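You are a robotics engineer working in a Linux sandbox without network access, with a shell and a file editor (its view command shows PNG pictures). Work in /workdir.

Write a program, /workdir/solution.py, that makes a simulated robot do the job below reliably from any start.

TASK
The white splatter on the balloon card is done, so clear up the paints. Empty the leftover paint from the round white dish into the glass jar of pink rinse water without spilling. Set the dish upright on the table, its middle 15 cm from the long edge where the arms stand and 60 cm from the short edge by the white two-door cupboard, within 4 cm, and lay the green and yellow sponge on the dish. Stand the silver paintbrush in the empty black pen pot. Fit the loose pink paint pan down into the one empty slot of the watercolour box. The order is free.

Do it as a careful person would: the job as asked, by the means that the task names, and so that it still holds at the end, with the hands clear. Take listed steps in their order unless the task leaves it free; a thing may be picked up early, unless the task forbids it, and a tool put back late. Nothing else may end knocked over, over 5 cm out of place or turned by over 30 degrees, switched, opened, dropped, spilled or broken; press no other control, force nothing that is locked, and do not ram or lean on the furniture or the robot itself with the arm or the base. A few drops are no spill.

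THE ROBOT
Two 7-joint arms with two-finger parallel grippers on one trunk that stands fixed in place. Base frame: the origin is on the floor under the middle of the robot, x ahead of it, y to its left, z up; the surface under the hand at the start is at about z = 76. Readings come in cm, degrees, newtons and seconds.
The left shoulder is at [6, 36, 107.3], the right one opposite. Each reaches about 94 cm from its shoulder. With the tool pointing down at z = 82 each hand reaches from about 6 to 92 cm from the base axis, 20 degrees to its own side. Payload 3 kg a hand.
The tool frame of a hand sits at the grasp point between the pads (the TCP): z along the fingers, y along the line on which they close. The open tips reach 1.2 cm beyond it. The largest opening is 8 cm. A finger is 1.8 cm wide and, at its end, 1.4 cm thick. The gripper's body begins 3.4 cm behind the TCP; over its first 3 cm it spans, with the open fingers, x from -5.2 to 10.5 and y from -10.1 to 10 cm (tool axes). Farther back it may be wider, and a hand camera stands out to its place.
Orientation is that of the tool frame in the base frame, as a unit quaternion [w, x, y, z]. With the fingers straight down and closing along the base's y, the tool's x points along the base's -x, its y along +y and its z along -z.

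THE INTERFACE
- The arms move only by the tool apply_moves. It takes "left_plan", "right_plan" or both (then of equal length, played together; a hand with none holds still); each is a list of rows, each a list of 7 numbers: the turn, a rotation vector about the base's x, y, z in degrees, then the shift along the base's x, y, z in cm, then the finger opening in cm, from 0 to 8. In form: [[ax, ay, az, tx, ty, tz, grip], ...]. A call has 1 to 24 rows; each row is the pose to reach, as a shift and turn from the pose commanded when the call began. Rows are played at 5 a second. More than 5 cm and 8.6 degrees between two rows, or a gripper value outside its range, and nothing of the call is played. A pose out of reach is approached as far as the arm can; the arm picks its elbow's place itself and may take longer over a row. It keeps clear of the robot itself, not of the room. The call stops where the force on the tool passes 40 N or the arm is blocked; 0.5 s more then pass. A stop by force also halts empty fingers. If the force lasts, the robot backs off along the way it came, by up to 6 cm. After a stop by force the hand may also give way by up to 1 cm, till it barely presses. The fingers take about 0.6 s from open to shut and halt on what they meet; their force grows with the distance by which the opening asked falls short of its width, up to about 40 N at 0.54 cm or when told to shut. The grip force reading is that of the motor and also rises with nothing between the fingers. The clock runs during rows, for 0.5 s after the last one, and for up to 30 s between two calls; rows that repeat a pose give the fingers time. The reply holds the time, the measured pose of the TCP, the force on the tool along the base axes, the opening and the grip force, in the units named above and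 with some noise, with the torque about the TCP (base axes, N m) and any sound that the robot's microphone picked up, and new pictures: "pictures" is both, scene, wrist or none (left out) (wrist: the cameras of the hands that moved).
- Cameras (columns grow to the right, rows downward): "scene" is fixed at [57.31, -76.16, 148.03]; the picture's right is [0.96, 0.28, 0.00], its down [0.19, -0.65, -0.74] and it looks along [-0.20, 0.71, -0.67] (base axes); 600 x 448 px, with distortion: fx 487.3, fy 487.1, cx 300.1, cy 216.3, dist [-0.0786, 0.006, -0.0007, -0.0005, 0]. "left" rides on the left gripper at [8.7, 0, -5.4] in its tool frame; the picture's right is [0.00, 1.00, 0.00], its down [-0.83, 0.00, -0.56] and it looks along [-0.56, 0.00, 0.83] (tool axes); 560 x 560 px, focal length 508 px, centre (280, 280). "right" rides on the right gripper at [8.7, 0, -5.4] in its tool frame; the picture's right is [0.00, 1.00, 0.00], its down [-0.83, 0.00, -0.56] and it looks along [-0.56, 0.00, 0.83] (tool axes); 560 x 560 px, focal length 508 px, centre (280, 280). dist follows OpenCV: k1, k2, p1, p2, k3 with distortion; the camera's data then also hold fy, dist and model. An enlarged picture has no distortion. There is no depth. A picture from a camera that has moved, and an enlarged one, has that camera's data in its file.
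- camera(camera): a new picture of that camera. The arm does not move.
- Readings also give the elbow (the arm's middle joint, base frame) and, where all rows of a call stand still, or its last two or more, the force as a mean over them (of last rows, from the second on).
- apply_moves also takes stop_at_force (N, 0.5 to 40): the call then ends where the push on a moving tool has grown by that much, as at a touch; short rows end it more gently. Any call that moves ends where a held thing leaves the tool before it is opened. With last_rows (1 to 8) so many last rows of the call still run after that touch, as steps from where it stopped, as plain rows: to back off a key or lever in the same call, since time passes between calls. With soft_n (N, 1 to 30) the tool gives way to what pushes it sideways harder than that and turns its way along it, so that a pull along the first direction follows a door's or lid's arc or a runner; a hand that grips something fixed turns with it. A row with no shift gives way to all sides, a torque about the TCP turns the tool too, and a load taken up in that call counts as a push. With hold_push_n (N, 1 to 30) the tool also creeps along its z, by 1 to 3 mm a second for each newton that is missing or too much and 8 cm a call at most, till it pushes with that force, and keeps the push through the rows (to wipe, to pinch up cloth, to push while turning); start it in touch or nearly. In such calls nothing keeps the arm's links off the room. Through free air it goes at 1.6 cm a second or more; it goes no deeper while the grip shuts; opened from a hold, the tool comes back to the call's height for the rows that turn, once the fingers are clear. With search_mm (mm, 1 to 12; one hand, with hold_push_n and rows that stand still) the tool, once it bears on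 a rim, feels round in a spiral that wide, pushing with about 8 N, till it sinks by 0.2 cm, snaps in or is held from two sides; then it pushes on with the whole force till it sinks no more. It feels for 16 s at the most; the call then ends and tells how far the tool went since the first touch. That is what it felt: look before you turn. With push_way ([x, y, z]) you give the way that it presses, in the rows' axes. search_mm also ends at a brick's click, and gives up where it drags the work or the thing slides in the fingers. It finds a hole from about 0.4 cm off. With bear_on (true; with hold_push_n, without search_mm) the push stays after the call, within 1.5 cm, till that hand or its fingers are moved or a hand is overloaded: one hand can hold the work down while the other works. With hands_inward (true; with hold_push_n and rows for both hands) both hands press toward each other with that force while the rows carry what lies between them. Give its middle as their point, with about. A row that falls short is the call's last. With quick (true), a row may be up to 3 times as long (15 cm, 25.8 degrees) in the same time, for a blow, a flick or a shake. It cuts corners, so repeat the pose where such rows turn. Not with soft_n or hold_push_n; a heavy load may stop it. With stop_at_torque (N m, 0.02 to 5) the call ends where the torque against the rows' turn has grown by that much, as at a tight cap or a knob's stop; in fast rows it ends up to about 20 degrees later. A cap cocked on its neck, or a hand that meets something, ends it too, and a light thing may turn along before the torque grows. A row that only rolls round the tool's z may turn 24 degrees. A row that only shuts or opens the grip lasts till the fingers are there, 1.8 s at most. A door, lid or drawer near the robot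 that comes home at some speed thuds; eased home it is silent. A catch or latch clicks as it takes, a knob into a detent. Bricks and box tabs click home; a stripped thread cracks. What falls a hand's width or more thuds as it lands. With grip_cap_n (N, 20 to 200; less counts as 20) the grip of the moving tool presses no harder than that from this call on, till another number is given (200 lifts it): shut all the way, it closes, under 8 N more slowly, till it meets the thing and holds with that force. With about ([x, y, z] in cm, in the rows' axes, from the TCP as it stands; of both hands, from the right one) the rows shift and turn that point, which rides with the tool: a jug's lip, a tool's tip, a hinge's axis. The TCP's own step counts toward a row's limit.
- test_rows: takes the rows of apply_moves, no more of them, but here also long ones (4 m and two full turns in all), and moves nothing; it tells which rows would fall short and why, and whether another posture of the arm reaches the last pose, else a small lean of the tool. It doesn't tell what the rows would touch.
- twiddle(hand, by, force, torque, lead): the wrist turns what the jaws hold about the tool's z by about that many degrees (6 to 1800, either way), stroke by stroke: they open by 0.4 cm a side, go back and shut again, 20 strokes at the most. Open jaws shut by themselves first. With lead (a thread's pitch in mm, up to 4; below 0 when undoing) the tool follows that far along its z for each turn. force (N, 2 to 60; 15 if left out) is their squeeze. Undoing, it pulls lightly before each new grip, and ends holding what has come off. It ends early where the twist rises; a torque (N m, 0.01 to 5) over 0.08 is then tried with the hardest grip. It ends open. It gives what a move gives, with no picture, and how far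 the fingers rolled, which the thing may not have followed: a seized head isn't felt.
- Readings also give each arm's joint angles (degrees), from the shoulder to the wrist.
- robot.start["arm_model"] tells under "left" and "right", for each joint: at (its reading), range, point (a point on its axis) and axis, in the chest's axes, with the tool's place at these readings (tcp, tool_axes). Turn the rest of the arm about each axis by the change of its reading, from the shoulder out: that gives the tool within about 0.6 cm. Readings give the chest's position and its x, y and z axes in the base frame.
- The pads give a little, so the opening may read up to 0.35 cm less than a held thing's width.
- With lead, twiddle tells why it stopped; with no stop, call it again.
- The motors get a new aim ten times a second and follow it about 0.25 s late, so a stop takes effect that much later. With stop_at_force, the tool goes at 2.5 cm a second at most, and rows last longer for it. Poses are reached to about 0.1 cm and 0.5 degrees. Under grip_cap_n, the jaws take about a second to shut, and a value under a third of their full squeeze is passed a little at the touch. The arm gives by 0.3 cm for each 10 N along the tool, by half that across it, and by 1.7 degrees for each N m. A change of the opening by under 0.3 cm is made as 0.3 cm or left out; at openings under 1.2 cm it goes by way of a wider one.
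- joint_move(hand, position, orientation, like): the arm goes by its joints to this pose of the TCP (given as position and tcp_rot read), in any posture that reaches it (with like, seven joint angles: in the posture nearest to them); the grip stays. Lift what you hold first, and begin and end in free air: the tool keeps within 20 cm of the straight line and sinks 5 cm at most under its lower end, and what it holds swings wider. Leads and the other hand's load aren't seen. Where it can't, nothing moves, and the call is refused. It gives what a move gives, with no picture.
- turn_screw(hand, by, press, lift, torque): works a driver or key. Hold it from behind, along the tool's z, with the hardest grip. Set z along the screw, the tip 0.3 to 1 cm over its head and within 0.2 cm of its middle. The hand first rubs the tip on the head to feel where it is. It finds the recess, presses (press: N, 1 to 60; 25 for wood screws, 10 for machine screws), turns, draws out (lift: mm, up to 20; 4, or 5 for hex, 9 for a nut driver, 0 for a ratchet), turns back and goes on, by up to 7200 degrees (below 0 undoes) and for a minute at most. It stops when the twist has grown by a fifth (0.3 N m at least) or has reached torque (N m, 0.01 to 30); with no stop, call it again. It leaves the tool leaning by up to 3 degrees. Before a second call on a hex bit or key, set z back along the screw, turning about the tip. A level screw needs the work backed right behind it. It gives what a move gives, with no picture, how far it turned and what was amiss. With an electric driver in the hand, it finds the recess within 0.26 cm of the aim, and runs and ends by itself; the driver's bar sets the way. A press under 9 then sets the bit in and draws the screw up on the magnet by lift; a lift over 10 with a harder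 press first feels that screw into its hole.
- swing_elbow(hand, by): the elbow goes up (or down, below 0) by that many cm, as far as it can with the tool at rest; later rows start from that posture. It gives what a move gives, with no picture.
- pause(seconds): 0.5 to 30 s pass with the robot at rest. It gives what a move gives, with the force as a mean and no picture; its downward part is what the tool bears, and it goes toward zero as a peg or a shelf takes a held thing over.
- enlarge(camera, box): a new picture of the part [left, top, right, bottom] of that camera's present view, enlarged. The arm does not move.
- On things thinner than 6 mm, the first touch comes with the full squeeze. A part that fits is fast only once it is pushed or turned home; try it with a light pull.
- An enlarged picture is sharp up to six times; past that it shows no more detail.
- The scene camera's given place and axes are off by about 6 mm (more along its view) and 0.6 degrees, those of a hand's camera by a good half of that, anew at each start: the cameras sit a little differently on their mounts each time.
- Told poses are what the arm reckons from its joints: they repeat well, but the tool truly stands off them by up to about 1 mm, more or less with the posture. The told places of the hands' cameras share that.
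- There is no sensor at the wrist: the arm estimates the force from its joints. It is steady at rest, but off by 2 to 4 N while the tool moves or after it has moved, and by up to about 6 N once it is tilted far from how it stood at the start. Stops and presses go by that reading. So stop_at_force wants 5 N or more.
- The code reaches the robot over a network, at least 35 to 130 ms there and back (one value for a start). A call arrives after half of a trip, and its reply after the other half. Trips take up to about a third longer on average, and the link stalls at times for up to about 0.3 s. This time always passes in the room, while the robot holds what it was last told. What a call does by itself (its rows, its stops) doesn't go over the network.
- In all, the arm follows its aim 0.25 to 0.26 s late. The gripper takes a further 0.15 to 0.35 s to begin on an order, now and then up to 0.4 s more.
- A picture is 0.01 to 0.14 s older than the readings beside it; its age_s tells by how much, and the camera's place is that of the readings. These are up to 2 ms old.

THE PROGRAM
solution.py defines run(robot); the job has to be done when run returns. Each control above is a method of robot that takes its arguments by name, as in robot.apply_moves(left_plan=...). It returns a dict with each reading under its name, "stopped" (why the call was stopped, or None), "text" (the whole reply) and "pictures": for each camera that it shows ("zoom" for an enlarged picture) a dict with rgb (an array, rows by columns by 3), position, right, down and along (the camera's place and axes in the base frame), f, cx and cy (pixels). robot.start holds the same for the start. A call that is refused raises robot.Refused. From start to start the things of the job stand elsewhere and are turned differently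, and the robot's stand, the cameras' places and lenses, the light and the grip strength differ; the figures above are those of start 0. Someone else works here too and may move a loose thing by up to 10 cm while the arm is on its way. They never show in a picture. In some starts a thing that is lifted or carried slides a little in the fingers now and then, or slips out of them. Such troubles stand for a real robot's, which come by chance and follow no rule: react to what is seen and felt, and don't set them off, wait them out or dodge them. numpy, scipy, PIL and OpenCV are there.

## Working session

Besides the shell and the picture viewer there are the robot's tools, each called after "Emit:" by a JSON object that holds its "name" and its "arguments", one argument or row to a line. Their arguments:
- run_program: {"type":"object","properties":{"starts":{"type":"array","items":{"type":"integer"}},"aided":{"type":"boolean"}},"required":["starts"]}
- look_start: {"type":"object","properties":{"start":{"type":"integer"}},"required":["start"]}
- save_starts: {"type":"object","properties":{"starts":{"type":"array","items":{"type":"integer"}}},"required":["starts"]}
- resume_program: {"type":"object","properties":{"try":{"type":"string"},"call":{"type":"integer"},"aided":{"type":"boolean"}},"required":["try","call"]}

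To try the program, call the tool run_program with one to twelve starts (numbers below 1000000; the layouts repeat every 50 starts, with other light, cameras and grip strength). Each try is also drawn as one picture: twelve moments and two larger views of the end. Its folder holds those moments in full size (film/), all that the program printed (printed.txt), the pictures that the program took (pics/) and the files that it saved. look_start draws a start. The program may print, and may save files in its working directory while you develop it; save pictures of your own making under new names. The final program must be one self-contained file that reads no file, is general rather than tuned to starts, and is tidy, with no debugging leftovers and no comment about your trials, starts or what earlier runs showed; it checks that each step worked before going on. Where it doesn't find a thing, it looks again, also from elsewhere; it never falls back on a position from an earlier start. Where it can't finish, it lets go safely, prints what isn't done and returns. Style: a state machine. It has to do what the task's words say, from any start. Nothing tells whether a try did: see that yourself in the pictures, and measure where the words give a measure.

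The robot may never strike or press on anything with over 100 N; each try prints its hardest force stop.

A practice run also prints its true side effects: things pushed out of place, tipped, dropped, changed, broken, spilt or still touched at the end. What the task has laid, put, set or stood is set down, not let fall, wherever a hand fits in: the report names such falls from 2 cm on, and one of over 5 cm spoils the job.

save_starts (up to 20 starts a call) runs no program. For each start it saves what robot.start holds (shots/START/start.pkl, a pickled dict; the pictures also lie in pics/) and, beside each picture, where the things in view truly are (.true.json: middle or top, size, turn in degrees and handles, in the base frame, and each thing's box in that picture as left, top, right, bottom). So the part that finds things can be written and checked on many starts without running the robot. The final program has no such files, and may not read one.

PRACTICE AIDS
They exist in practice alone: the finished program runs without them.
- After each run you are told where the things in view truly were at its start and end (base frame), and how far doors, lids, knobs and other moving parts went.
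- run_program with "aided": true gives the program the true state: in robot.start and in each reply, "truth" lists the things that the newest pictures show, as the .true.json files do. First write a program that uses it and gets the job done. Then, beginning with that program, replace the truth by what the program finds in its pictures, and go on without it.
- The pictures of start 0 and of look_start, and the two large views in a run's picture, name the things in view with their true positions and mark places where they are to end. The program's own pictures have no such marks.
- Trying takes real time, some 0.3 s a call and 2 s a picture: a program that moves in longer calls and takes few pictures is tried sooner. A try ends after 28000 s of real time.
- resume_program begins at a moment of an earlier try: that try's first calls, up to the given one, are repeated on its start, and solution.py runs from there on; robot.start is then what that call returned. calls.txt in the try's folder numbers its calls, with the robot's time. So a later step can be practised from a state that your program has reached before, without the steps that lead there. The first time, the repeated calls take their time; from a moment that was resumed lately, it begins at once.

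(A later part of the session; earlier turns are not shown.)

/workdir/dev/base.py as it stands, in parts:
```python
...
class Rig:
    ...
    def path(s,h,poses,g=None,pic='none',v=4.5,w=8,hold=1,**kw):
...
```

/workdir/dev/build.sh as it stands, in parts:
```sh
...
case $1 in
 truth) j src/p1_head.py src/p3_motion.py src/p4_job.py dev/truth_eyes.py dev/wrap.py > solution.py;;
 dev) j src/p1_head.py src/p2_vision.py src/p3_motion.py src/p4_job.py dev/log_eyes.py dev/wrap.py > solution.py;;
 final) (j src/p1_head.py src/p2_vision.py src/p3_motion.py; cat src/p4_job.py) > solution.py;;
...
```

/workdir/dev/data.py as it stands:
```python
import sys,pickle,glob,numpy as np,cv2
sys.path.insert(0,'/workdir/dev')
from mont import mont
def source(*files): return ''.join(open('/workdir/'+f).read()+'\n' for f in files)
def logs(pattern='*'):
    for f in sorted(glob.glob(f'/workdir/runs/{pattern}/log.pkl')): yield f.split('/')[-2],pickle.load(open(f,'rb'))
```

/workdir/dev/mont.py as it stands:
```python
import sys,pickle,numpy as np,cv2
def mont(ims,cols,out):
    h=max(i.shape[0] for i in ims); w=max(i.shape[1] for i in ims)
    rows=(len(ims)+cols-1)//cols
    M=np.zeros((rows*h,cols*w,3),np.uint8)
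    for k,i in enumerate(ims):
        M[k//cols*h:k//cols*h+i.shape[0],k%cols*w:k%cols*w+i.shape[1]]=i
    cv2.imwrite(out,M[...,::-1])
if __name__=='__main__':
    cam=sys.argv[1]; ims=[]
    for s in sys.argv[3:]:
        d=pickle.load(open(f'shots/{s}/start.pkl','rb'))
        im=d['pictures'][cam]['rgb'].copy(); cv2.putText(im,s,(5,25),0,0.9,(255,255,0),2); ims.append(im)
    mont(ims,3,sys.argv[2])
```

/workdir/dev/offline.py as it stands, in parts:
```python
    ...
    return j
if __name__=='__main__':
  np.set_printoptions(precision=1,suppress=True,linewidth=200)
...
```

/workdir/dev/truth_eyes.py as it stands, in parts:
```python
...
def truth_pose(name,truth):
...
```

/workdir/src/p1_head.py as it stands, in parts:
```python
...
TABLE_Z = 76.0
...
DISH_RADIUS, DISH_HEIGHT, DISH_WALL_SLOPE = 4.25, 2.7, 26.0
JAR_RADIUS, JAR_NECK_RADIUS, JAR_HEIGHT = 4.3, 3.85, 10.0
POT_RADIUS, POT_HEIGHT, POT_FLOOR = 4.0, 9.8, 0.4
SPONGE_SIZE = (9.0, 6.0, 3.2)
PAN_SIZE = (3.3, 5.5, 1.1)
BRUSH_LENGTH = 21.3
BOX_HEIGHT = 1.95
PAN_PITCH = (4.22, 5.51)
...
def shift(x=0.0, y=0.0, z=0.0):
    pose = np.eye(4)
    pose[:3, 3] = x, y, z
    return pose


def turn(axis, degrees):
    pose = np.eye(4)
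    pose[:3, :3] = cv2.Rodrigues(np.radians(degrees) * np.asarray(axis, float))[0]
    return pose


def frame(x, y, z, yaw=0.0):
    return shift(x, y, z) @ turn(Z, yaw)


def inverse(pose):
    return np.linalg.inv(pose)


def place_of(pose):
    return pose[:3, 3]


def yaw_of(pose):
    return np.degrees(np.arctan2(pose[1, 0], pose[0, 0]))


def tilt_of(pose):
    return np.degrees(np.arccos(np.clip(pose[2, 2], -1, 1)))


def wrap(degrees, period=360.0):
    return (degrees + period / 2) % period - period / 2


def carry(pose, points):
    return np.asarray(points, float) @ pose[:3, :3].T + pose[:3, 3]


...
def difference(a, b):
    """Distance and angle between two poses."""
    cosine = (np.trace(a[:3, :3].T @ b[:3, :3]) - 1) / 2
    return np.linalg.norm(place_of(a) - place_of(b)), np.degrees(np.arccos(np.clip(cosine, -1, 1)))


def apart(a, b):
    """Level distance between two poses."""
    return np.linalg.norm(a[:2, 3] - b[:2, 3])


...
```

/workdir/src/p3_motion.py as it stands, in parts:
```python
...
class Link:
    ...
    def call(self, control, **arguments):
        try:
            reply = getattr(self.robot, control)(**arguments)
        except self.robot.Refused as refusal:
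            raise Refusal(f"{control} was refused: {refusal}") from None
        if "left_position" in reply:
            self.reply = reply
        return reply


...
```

View /workdir/view/b.png

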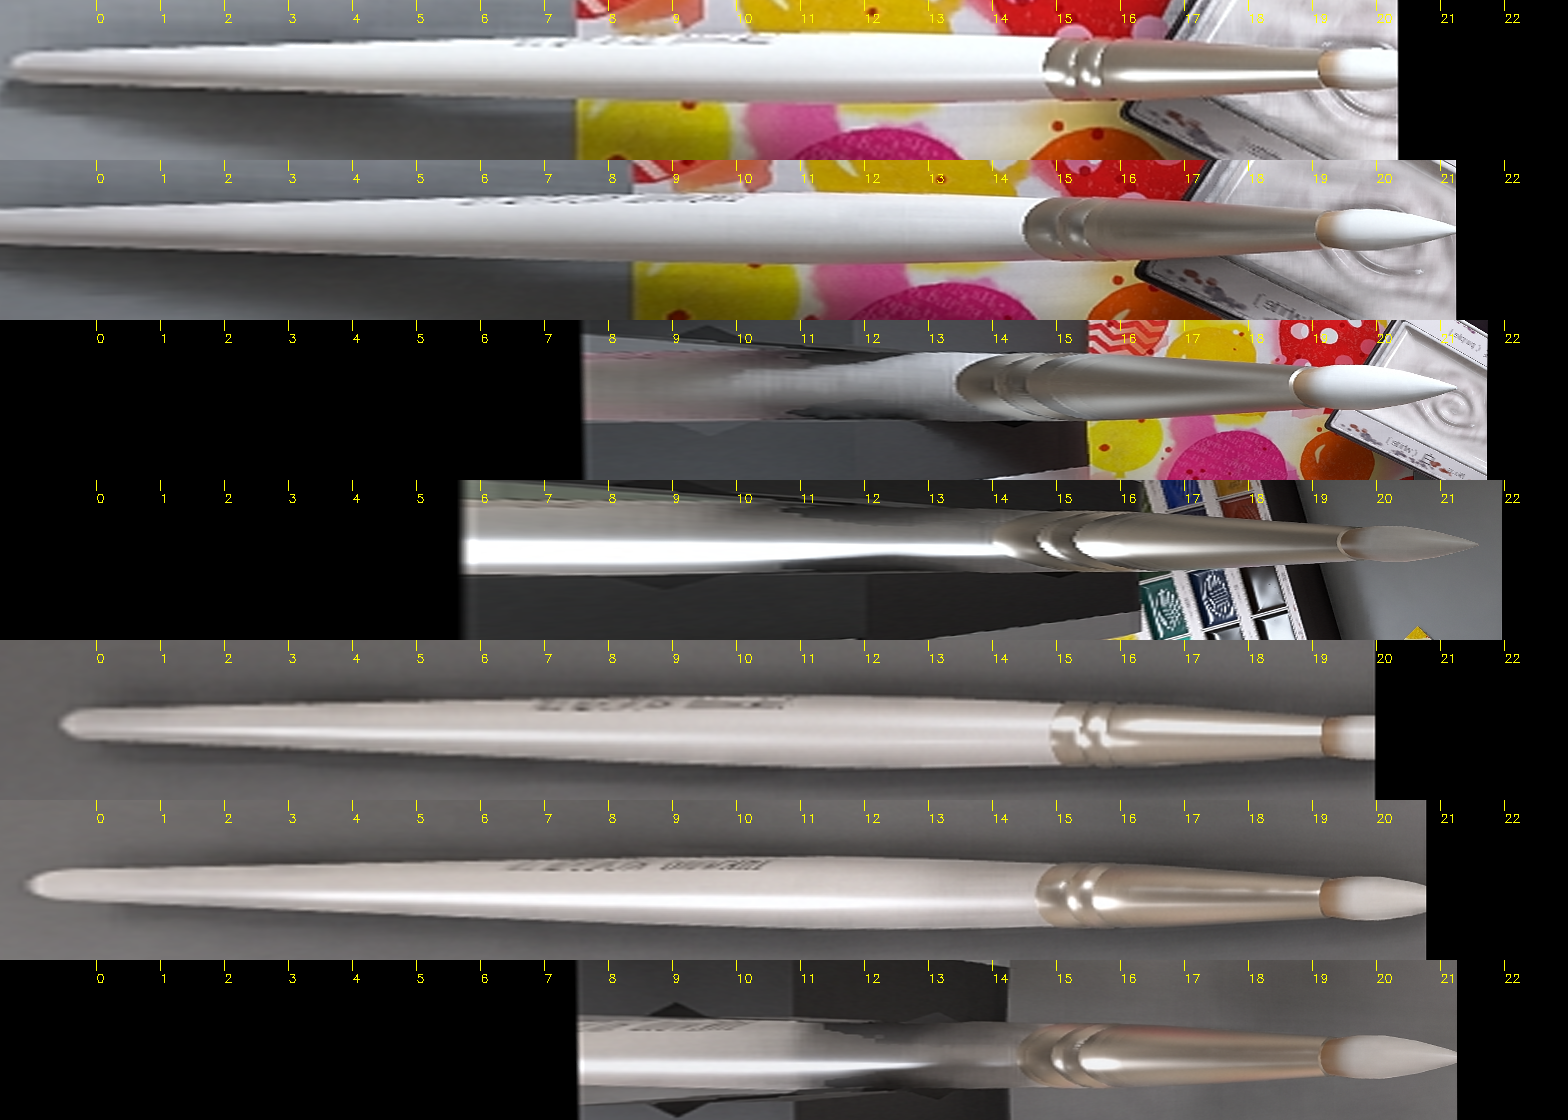

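```bash
cd /workdir; cat > src/p2_vision.py <<'E'
# ======================================================================== vision

# What a thing looks like, in its own frame. The outline has a row (point, tangent, sideways offset)
# for each spot on an edge; a patch is (points, picture layer, weight). A match needs `enough` score.
Model = namedtuple("Model", "outline patches enough")
Match = namedtuple("Match", "score pose")

# Colour layers: middle hue, half width, least and most saturation.
TINTS = {"pink": (335, 28, 0.24, 1), "rinse": (355, 24, 0.08, 0.42), "red": (8, 26, 0.35, 1),
         "yellow": (48, 17, 0.35, 1), "green": (120, 32, 0.17, 1), "mint": (172, 20, 0.3, 1),
         "blue": (225, 24, 0.3, 1), "grey": (0, 999, -1, 0.15)}
# The pans of the box by their layers, row by row from the empty slot.
PALETTE = (("", "green", "yellow", "red", "red"), ("", "mint", "mint", "dark", ""),
           ("", "dark", "blue", "dark", "blue"), ("", "dark", "dark", "red", "yellow"))
BRUSH_PROFILE = ((0, 3, 6, 9, 11, 13, 15, 16, 19.3, 20, 21.3), (.2, .32, .43, .52, .55, .53, .47, .46, .28, .32, .04))
PAINT_HALF = (1.52, 2.59)


def circle(radius, z, count=40):
    angle = np.linspace(0, 2 * np.pi, count, endpoint=False)
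    cosine, sine, zero = np.cos(angle), np.sin(angle), np.zeros(count)
    return np.column_stack([radius * cosine, radius * sine, zero + z, -sine, cosine, zero, zero])


def line(start, end, count, offset=0.0):
    way = np.subtract(end, start)
    shares = (np.arange(count)[:, None] + 0.5) / count
    return np.column_stack([start + shares * way, np.tile(way / np.linalg.norm(way), (count, 1)),
                            np.broadcast_to(offset, count)])


def rectangle(half, z, grow=0.0, count=10, middle=(0, 0)):
    corners = [(middle[0] + i * (half[0] + grow), middle[1] + k * (half[1] + grow), z)
               for i, k in ((1, 1), (-1, 1), (-1, -1), (1, -1), (1, 1))]
    return np.vstack([line(start, end, count) for start, end in zip(corners, corners[1:])])


def slab_model(half, z, layer, enough):
    """A flat top of one colour."""
    inside = np.vstack([rectangle(half, z, -0.3, 6), rectangle(np.multiply(half, 0.4), z, 0, 2)])
    return Model(rectangle(half, z), [(inside, layer, 0.5), (rectangle(half, z, 0.4, 6), layer, -0.7)], enough)


def paint_edges(middles, z, enough):
    """Pans by the step from their paint to their white rim."""
    def rings(grow):
        return np.vstack([rectangle(PAINT_HALF, z, grow, 14, middle) for middle in middles])
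    return Model(rings(0.0), [(rings(0.06), "white", 2.0), (rings(-0.06), "white", -2.0)], enough)


def box_model():
    cells = {(-row * PAN_PITCH[0], column * PAN_PITCH[1]): layer
             for row, layers in enumerate(PALETTE) for column, layer in enumerate(layers)}
    patches = [(rectangle(PAINT_HALF, 0, -0.7, 1, middle), layer, 0.06) for middle, layer in cells.items() if layer]
    return Model(np.vstack([rectangle(PAINT_HALF, 0, 0.1, 2, middle) for middle in cells]), patches, 0.75)


def brush_model(start, enough):
    def sides(start, end, share, count):
        axis = line((start, 0, 0), (end, 0, 0), count)
        radii = share * np.interp(axis[:, 0], *BRUSH_PROFILE)
        return np.vstack([line((start, 0, 0), (end, 0, 0), count, side * radii) for side in (-1, 1)])
    ends = [line((s, -0.15, 0), (s, 0.15, 0), 3) for s in (0, 19.3) if s >= start]
    patches = [(sides(start, 15, 0.4, 14), "grey", 0.2), (sides(start, 21, 0.4, 20), "light", 0.2),
               (sides(start, 21, 2.2, 20), "light", -0.2)]
    return Model(np.vstack([sides(start, BRUSH_LENGTH, 1, 42), *ends]), patches, enough)


MODELS = {
    "corner": Model(np.vstack([line((0, 0, 0), (22, 0, 0), 22), line((0, 0, 0), (0, -22, 0), 22)]),
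                    [(np.vstack([line((1.5, -1.5, 0), (22, -1.5, 0), 8), line((1.5, -1.5, 0), (1.5, -22, 0), 8),
                                 line((3, -3, 0), (22, -22, 0), 8)]), "grey", 0.5),
                     (np.vstack([line((-3, 1.5, 0), (22, 1.5, 0), 10), line((-1.5, 3, 0), (-1.5, -3, 0), 3)]),
                      "grey", -0.5)], 0.8),
    "box": box_model(),
    "pan": slab_model(PAINT_HALF, PAN_SIZE[2], "pink", 0.85),
    "sponge": slab_model((4.4, 2.9), SPONGE_SIZE[2], "green", 0.75),
    "dish": Model(circle(DISH_RADIUS, DISH_HEIGHT, 60),
                  [(circle(3.3, DISH_HEIGHT, 16), "light", 0.2), (circle(1.6, DISH_HEIGHT, 8), "light", 0.2),
                   (circle(5.2, DISH_HEIGHT, 16), "light", -0.3), (circle(2.8, DISH_HEIGHT, 16), "grey", 0.2)], 0.7),
    "jar": Model(np.vstack([circle(JAR_NECK_RADIUS, JAR_HEIGHT, 50), circle(JAR_RADIUS - 0.1, 0.4, 20)]),
                 [(np.vstack([circle(3.3, 1, 14), circle(3.3, 3.5, 14), circle(1.5, 2, 6)]), "rinse", 0.6),
                  (circle(5.6, 2, 20), "rinse", -0.5)], 0.6),
    "pot": Model(np.vstack([circle(POT_RADIUS - 0.1, POT_HEIGHT - 0.1, 50), circle(POT_RADIUS - 0.1, 0.3, 25)]),
                 [(circle(POT_RADIUS - 0.15, POT_HEIGHT - 0.1, 24), "light", -0.25), (circle(2.6, 0.4, 12), "light", -0.2),
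                  (circle(5.2, POT_HEIGHT, 16), "light", 0.3), (circle(3, 4, 16), "grey", 0.2)], 0.65),
    "brush": brush_model(0, 0.6),
}
HELD_MODELS = {"pan": paint_edges([(0, 0)], PAN_SIZE[2], 0.5), "sponge": MODELS["sponge"]._replace(enough=0.5),
               "dish": Model(circle(DISH_RADIUS, DISH_HEIGHT, 90), [], 0.3), "brush": brush_model(13, 0.4)}
BESIDE_SLOT = paint_edges([(-row * PAN_PITCH[0], column * PAN_PITCH[1])
                           for row, column in ((0, 1), (0, 2), (1, 1), (1, 2), (2, 0), (2, 1))], 0, 0.5)


class Picture:
    """A picture in neutral colours, with its camera, and with the parts that the hand covers."""

    def __init__(self, shot, gains):
        self.rgb = (shot["rgb"] * gains / 255).astype(np.float32)
        self.camera = shift(*shot["position"])
        self.camera[:3, :3] = np.column_stack([shot["right"], shot["down"], shot["along"]])
        self.focal, self.centre = shot["f"], np.array([shot["cx"], shot["cy"]])
        self.free = np.ones(self.rgb.shape[:2], np.float32)
        self.layers = {}

    def cover(self, points):
        local = carry(inverse(self.camera), points)
        pixels = local[:, :2] / np.maximum(local[:, 2:], 1) * self.focal + self.centre
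        hull = cv2.convexHull(pixels.astype(np.int32))
        cv2.fillConvexPoly(self.free, hull, 0)
        cv2.polylines(self.free, [hull], True, 0, 24)

    def cast(self, pixels, z):
        """Where the rays through these pixels meet the level z."""
        rays = np.column_stack([(pixels - self.centre) / self.focal, np.ones(len(pixels))]) @ self.camera[:3, :3].T
        return place_of(self.camera) + rays * (z - self.camera[2, 3]) / np.minimum(rays[:, 2:], -0.05)

    def project(self, poses, rows):
        """Pixels and edge directions of a model's rows, for a stack of poses."""
        local = (inverse(self.camera) @ poses).astype(np.float32)
        points = rows[:, :3].astype(np.float32) @ local[:, :3, :3].transpose(0, 2, 1) + local[:, None, :3, 3]
        tangents = rows[:, 3:6].astype(np.float32) @ local[:, :3, :3].transpose(0, 2, 1)
        depth = np.maximum(points[..., 2:], 0.5)
        flat = points[..., :2] / depth
        ways = tangents[..., :2] - flat * tangents[..., 2:]
        ways /= np.linalg.norm(ways, axis=-1, keepdims=True) + 1e-6
        flat += ways[..., ::-1] * (-1, 1) * rows[:, 6:] / depth
        return (flat * self.focal + self.centre).astype(np.float32), ways

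    def layer(self, name, blur):
        if (name, blur) not in self.layers:
            if name == "edges":
                image = self.edges(blur)
            else:
                image = cv2.GaussianBlur(self.layer(name, 0), (0, 0), blur / 2) if blur else self.colour(name)
            self.layers[name, blur] = image.astype(np.float32)
        return self.layers[name, blur]

    def colour(self, name):
        smooth = cv2.GaussianBlur(self.rgb, (0, 0), 1)
        if name == "white":
            return self.rgb.min(2) ** 0.7
        if name in ("light", "dark"):
            light = np.tanh(2 * np.log((smooth.mean(2) + 0.01) / np.median(smooth)))
            return light if name == "light" else np.clip(-2 * light, 0, 1)
        hue, saturation, _ = cv2.split(cv2.cvtColor(smooth, cv2.COLOR_RGB2HSV))
        middle, width, least, most = TINTS[name]
        inside = np.minimum((width - np.abs(wrap(hue - middle))) / 8,
                            np.minimum(saturation - least, most - saturation) / 0.06)
        return np.clip(inside + 0.5, 0, 1)

    def edges(self, blur):
        """How clearly an edge runs at each pixel, as the cosine and sine of twice its angle."""
        scale = max(0.8, blur / 2.5)
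        smooth = cv2.GaussianBlur(np.sqrt(self.rgb), (0, 0), scale)
        across, down = (cv2.Sobel(smooth, cv2.CV_32F, i, 1 - i) * scale / 8 for i in (1, 0))
        xx, yy, xy = (across * across).mean(2), (down * down).mean(2), (across * down).mean(2)
        field = np.dstack([yy - xx, -2 * xy]) / (xx + yy + 0.012 ** 2)[..., None]
        return cv2.GaussianBlur(field, (0, 0), 0.6 * blur)

    def sample(self, image, pixels):
        return cv2.remap(image, pixels, None, cv2.INTER_LINEAR)

    def scores(self, model, poses, blur, least_seen):
        """How well the model fits at each pose; what is out of sight beyond 1 - least_seen counts against it."""
        def mean(values, seen):
            return (values * seen).sum(1) / np.maximum(seen.sum(1), least_seen * seen.shape[1])

        pixels, ways = self.project(poses, model.outline)
        field = self.sample(self.layer("edges", blur), pixels)
        along = field[..., 0] * (ways[..., 0] ** 2 - ways[..., 1] ** 2) + 2 * field[..., 1] * ways[..., 0] * ways[..., 1]
        total = mean(along, self.sample(self.free, pixels))
        for rows, name, weight in model.patches:
            pixels = self.project(poses, rows)[0]
            total += weight * mean(self.sample(self.layer(name, blur), pixels), self.sample(self.free, pixels))
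        return total

    def blur_for(self, length, pose):
        """The blur, a power of two in pixels, that spans about this length at a pose."""
        pixels = length * self.focal / np.linalg.norm(place_of(pose) - place_of(self.camera))
        return int(2 ** np.clip(np.round(np.log2(pixels)), 0, 4))

    def refine(self, model, pose, spreads, pivot=None, least_seen=0.65, stiffness=0.004, rounds=12):
        """The best match near a pose; spreads are the likely shifts and turns in the pivot's axes."""
        pivot = pose if pivot is None else pivot
        random = np.random.default_rng(0)
        mean, spread = np.zeros(6), np.eye(6)
        first_blur = self.blur_for(0.5 * max(spreads[:3]), pivot)

        def stepped(steps):
            moves = np.tile(np.eye(4), (len(steps), 1, 1))
            moves[:, :3, :3] = Rotation.from_rotvec(steps[:, 3:] * spreads[3:], degrees=True).as_matrix()
            moves[:, :3, 3] = steps[:, :3] * spreads[:3]
            return pivot @ moves @ inverse(pivot) @ pose

        for done in range(rounds):
            blur = max(1, first_blur >> (4 * done // rounds))
            steps = mean + random.normal(size=(200, 6)) @ np.linalg.cholesky(spread).T
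            scores = self.scores(model, stepped(steps), blur, least_seen)
            best = steps[np.argsort(stiffness * ((steps * np.sign(spreads)) ** 2).sum(1) - scores)[:16]]
            spread = 0.25 * spread + 0.75 * (best - mean).T @ (best - mean) / len(best) + 1e-6 * np.eye(6)
            mean = best.mean(0)
        found = stepped(mean[None])
        return Match(float(self.scores(model, found, self.blur_for(0.07, pivot), least_seen)[0]), found[0])

    def best_of(self, model, poses, count, least_seen=0.65):
        """The best few of many rough poses, none close to another."""
        if not len(poses):
            return []
        blur = self.blur_for(0.35, shift(*self.cast(self.centre[None], TABLE_Z)[0]))
        scores = np.concatenate([self.scores(model, poses[first:first + 4000], blur, least_seen)
                                 for first in range(0, len(poses), 4000)])
        chosen = []
        for pose in poses[np.argsort(-scores)[:300]]:
            if len(chosen) < count and all(apart(pose, other) > 1.5 or difference(pose, other)[1] > 25 for other in chosen):
                chosen.append(pose)
        return chosen

    def spots(self, z, step, layer=None):
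        """A grid of points on the level z, on what has this colour."""
        pixels = max(3, int(step * self.focal / (self.camera[2, 3] - z)))
        wanted = self.free if layer is None else self.free * self.layer(layer, 4)
        rows, columns = np.nonzero(wanted[::pixels, ::pixels] > 0.5)
        points = self.cast(np.column_stack([columns, rows]) * pixels, z)
        return points[np.linalg.norm(points - place_of(self.camera), axis=1) < 90]


def frames_at(points, yaws, anchor):
    """Level poses that have their point `anchor` at these points."""
    poses = np.tile(np.array([turn(Z, yaw) @ shift(*np.negative(anchor)) for yaw in yaws]), (len(points), 1, 1))
    poses[:, :3, 3] += np.repeat(points, len(yaws), axis=0)
    return poses


def brush_guesses(picture):
    """Poses of a lying brush along the long straight edges of the picture."""
    grey = (np.sqrt(picture.rgb.min(2)).clip(0, 1) * 255).astype(np.uint8)
    segments = cv2.createLineSegmentDetector().detect(grey)[0]
    poses = []
    for segment in [] if segments is None else segments.reshape(-1, 2, 2):
        for pitch, z in ((0, 0.5), (9, 1.2)):
            a, b = picture.cast(segment, TABLE_Z + z)
            if 3.5 < np.linalg.norm(b - a) < BRUSH_LENGTH:
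                for start, end in ((a, b), (b, a)):
                    yaw = np.degrees(np.arctan2(*(end - start)[1::-1]))
                    poses += [frame(*start[:2], TABLE_Z + 0.25, yaw + swerve) @ shift(-back, side) @ turn(Y, -pitch - 1.5 * (not pitch))
                              for back in (0, 2, 4.5, 8, 12) for side, swerve in ((0.25, 2), (-0.25, -2), (0.45, 0), (-0.45, 0))]
    return np.array(poses)


# How each thing is searched for: the colour and the point to start from, and the yaws to try.
SEARCHES = {"corner": (None, (0, 0, 0), (0,)),
            "box": ("mint", (-PAN_PITCH[0], PAN_PITCH[1], 0), range(0, 360, 6)),
            "pan": ("pink", (0, 0, PAN_SIZE[2]), range(0, 180, 12)),
            "sponge": ("green", (0, 0, SPONGE_SIZE[2]), range(0, 180, 10)),
            "dish": (None, (0, 0, DISH_HEIGHT), (0,)), "jar": (None, (0, 0, 4), (0,)), "pot": (None, (0, 0, 5), (0,))}


def search(picture, name, near=None):
    """The best match of a thing on the table, or None."""
    model = MODELS[name]
    if name == "brush":
        guesses = picture.best_of(model, brush_guesses(picture), 6)
    else:
        layer, anchor, yaws = SEARCHES[name]
        level = TABLE_Z + anchor[2] + BOX_HEIGHT * (name == "box")
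        guesses = picture.best_of(model, frames_at(picture.spots(level, 0.9 if layer else 0.6, layer), yaws, anchor), 3)
    if near is not None:
        guesses.append(near)
    matches = [settle(picture, name, guess) for guess in guesses]
    return max((match for match in matches if match.score > model.enough), key=lambda match: match.score, default=None)


def settle(picture, name, guess):
    model = MODELS[name]
    if name == "brush":
        pivot = guess @ shift(8)
        return picture.refine(model, guess, (0.8, 0.3, 0, 0, 0, 1.5), frame(*place_of(pivot), yaw_of(guess)))
    turning = {"corner": 2, "box": 2.5, "pan": 5, "sponge": 5}.get(name, 0)
    return picture.refine(model, guess, (0.45, 0.45, 0, 0, 0, turning))
E
cat > dev/veval.py <<'E'
import sys,time; sys.path.insert(0,'/workdir/dev')
from data import *
exec(source('src/p1_head.py','src/p2_vision.py','src/p3_motion.py').replace('class Eyes','class RealEyes')+source('dev/truth_eyes.py'))
np.set_printoptions(precision=2,suppress=True,linewidth=220)
def gains_of(rgb):
    px=rgb[::4,::4].reshape(-1,3).astype(float); px=px[(px.min(1)>50)&(px.max(1)<235)]; return 1/np.median(px/px.mean(1,keepdims=True),0)
def picture_of(e,G,fingers=True):
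    if e['arm'] not in G: G[e['arm']]=gains_of(e['pic']['rgb'])
    p=Picture(e['pic'],G[e['arm']])
    if fingers:
        for s in(-1,1): p.cover(carry(e['tool'],[(x,s*(e['gap']/2+y),z) for x in(-1,1) for y,z in((0,1.2),(1.4,1.2),(0,-3.4),(3,-3.4))]))
    if e['held'] and e['mode']=='find':
        n,pose=e['held']; o=HELD_MODELS[n].outline[:,:3]
        p.cover(carry(pose,np.vstack([o,o*(1,1,0)]) if n!='brush' else np.vstack([o+(0,.5,0),o-(0,.5,0)])))
    return p
def draw(p,model,pose,im=None,col=(0,255,0)):
    im=(p.rgb.clip(0,1)*255*(0.6+0.4*p.free[...,None])).astype(np.uint8) if im is None else im
    if pose is not None:
        for u in p.project(pose[None],model.outline)[0][0]:
            if abs(u).max()<2000: cv2.circle(im,(int(u[0]*8),int(u[1]*8)),10,col,-1,cv2.LINE_AA,3)
    return im
def true_pose(n,e):
    t=truth_pose(n,e['truth'])
    if t is not None and n=='brush' and 8<tilt_of(t)<12: t=frame(*place_of(t)[:2],76.25,yaw_of(t))@turn(Y,-9)
    return t
def visible(p,n,t):
    return float(p.sample(p.free,p.project(t[None],MODELS[n].outline)[0]).mean())
if __name__=='__main__':
    names=sys.argv[2].split(','); bad=[]
    for n in names: MODELS[n]=MODELS[n]._replace(enough=(MODELS[n].enough,-9)[1]) if (globals().setdefault('EN',{}).__setitem__(n,MODELS[n].enough) is None) else None
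    R={n:[] for n in names}; T={n:0 for n in names}
    for r,L in logs(sys.argv[1]):
        G={}; known={}
        for e in L[:5]:
            for n in names:
                if true_pose(n,e) is not None: known[n]=true_pose(n,e)
        for i,e in enumerate(L):
            if e['mode'] not in('scan','find'): continue
            p=picture_of(e,G)
            for n in names:
                if e['mode']=='find' and e['name']!=n: continue
                if e['mode']=='find' and n=='jar' and tilt_of(e['held'][1])>6: continue
                t=true_pose(n,e)
                if t is None and (i<5 or n in('corner','jar','pot','box')): t=known.get(n)
                t0=time.process_time(); m=search(p,n,e['near'] if 0 else None); T[n]+=time.process_time()-t0
                vis=0 if t is None else visible(p,n,t)
                err=99 if t is None or m is None else apart(*( (m.pose@shift(13),t@shift(13)) if n=='brush' else (m.pose,t)))
                ang=0 if err>90 or n in('dish','jar','pot') else abs(wrap(yaw_of(m.pose)-yaw_of(t),180 if n in('pan','sponge') else 360))
                sc=-1 if m is None else m.score; good=err<1.2 and ang<6
                R[n].append((e['mode']=='find',vis,good,sc,err,ang))
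                if (vis>.85 and (not good or sc<EN[n])) or (not good and sc>EN[n]):
                    im=draw(p,MODELS[n],m and m.pose); im=draw(p,MODELS[n],t,im,(255,0,0)); cv2.putText(im,f'{r} {i} {n} s{sc:.2f} e{err:.1f} a{ang:.0f} v{vis:.2f}',(3,20),0,.65,(255,255,0),2); bad.append(cv2.resize(im,(400,400),interpolation=cv2.INTER_AREA))
    for n in names:
        a=np.array(R[n],float); print(n,'enough',EN[n],'cpu/pic %.2f'%(T[n]/len(a)))
        for mode in(0,1):
            b=a[a[:,0]==mode]; g=b[(b[:,2]>0)&(b[:,1]>.7)]; f=b[b[:,2]==0]
            if len(g): print('  ',('scan','find')[mode],'good',len(g),'of',(b[:,1]>.7).sum(),'score',np.percentile(g[:,3],[0,5,50,100]),'err',np.percentile(g[:,4],[50,95,100]),'ang',np.percentile(g[:,5],[50,100]),'false',np.sort(f[:,3])[-5:])
    print('bad',len(bad))
    if bad: mont(bad[:16],4,'/workdir/view/'+(sys.argv[3] if len(sys.argv)>3 else 'a')+'.png')
E
export OMP_NUM_THREADS=1 OPENBLAS_NUM_THREADS=1; (python3 dev/veval.py '01[35]*' corner,dish,jar,pot a > /tmp/o1.txt 2>&1 & python3 dev/veval.py '01[35]*' box,pan,sponge,brush b > /tmp/o2.txt 2>&1; wait); cat /tmp/o1.txt /tmp/o2.txt
```

```text
corner enough 0.8 cpu/pic 0.19
   scan good 22 of 22 score [1.08 1.09 1.14 1.19] err [0.41 0.57 1.2 ] ang [0.13 0.38] false [1.19 1.19 1.19 1.19 1.19]
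dish enough 0.7 cpu/pic 0.19
   scan good 15 of 15 score [1.37 1.39 1.45 1.52] err [0.4  0.7  0.71] ang [0. 0.] false [1.01 1.01 1.03 1.08 1.09]
   find good 58 of 58 score [0.8  0.88 1.22 1.45] err [0.37 0.73 0.95] ang [0. 0.] false []
jar enough 0.6 cpu/pic 0.18
   scan good 26 of 26 score [0.82 0.95 1.04 1.3 ] err [0.35 0.61 1.06] ang [0. 0.] false [0.55 0.6  0.65 0.68 0.68]
pot enough 0.65 cpu/pic 0.20
   scan good 21 of 21 score [0.99 1.04 1.09 1.17] err [0.35 0.71 0.8 ] ang [0. 0.] false [0.6  0.61 0.71 0.71 0.73]
   find good 11 of 11 score [1.02 1.03 1.19 1.29] err [0.26 0.6  0.72] ang [0. 0.] false []
bad 68
box enough 0.75 cpu/pic 0.26
   scan good 17 of 17 score [1.46 1.47 1.71 1.75] err [0.38 0.89 1.17] ang [0.33 0.82] false [0.55 0.98 1.01 1.01 1.14]
pan enough 0.85 cpu/pic 0.13
   scan good 16 of 19 score [1.29 1.33 1.36 1.38] err [0.34 0.72 0.76] ang [0.37 1.06] false [1.42 1.42 1.42 1.43 1.43]
   find good 35 of 35 score [0.91 1.04 1.31 1.4 ] err [0.38 0.56 0.61] ang [0.18 0.87] false []
sponge enough 0.75 cpu/pic 0.10
   scan good 9 of 12 score [0.57 0.57 0.59 0.68] err [0.56 0.73 0.73] ang [0.23 0.84] false [0.7  0.72 0.72 0.72 0.72]
   find good 14 of 24 score [0.52 0.53 0.66 0.86] err [0.41 0.55 0.56] ang [0.31 3.2 ] false [0.55 0.57 0.6  0.65 0.67]
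brush enough 0.6 cpu/pic 0.46
   find good 22 of 26 score [0.77 0.89 1.03 1.18] err [0.36 0.92 0.94] ang [0.46 1.7 ] false [0.69 0.78 0.78 0.86]
bad 132
```

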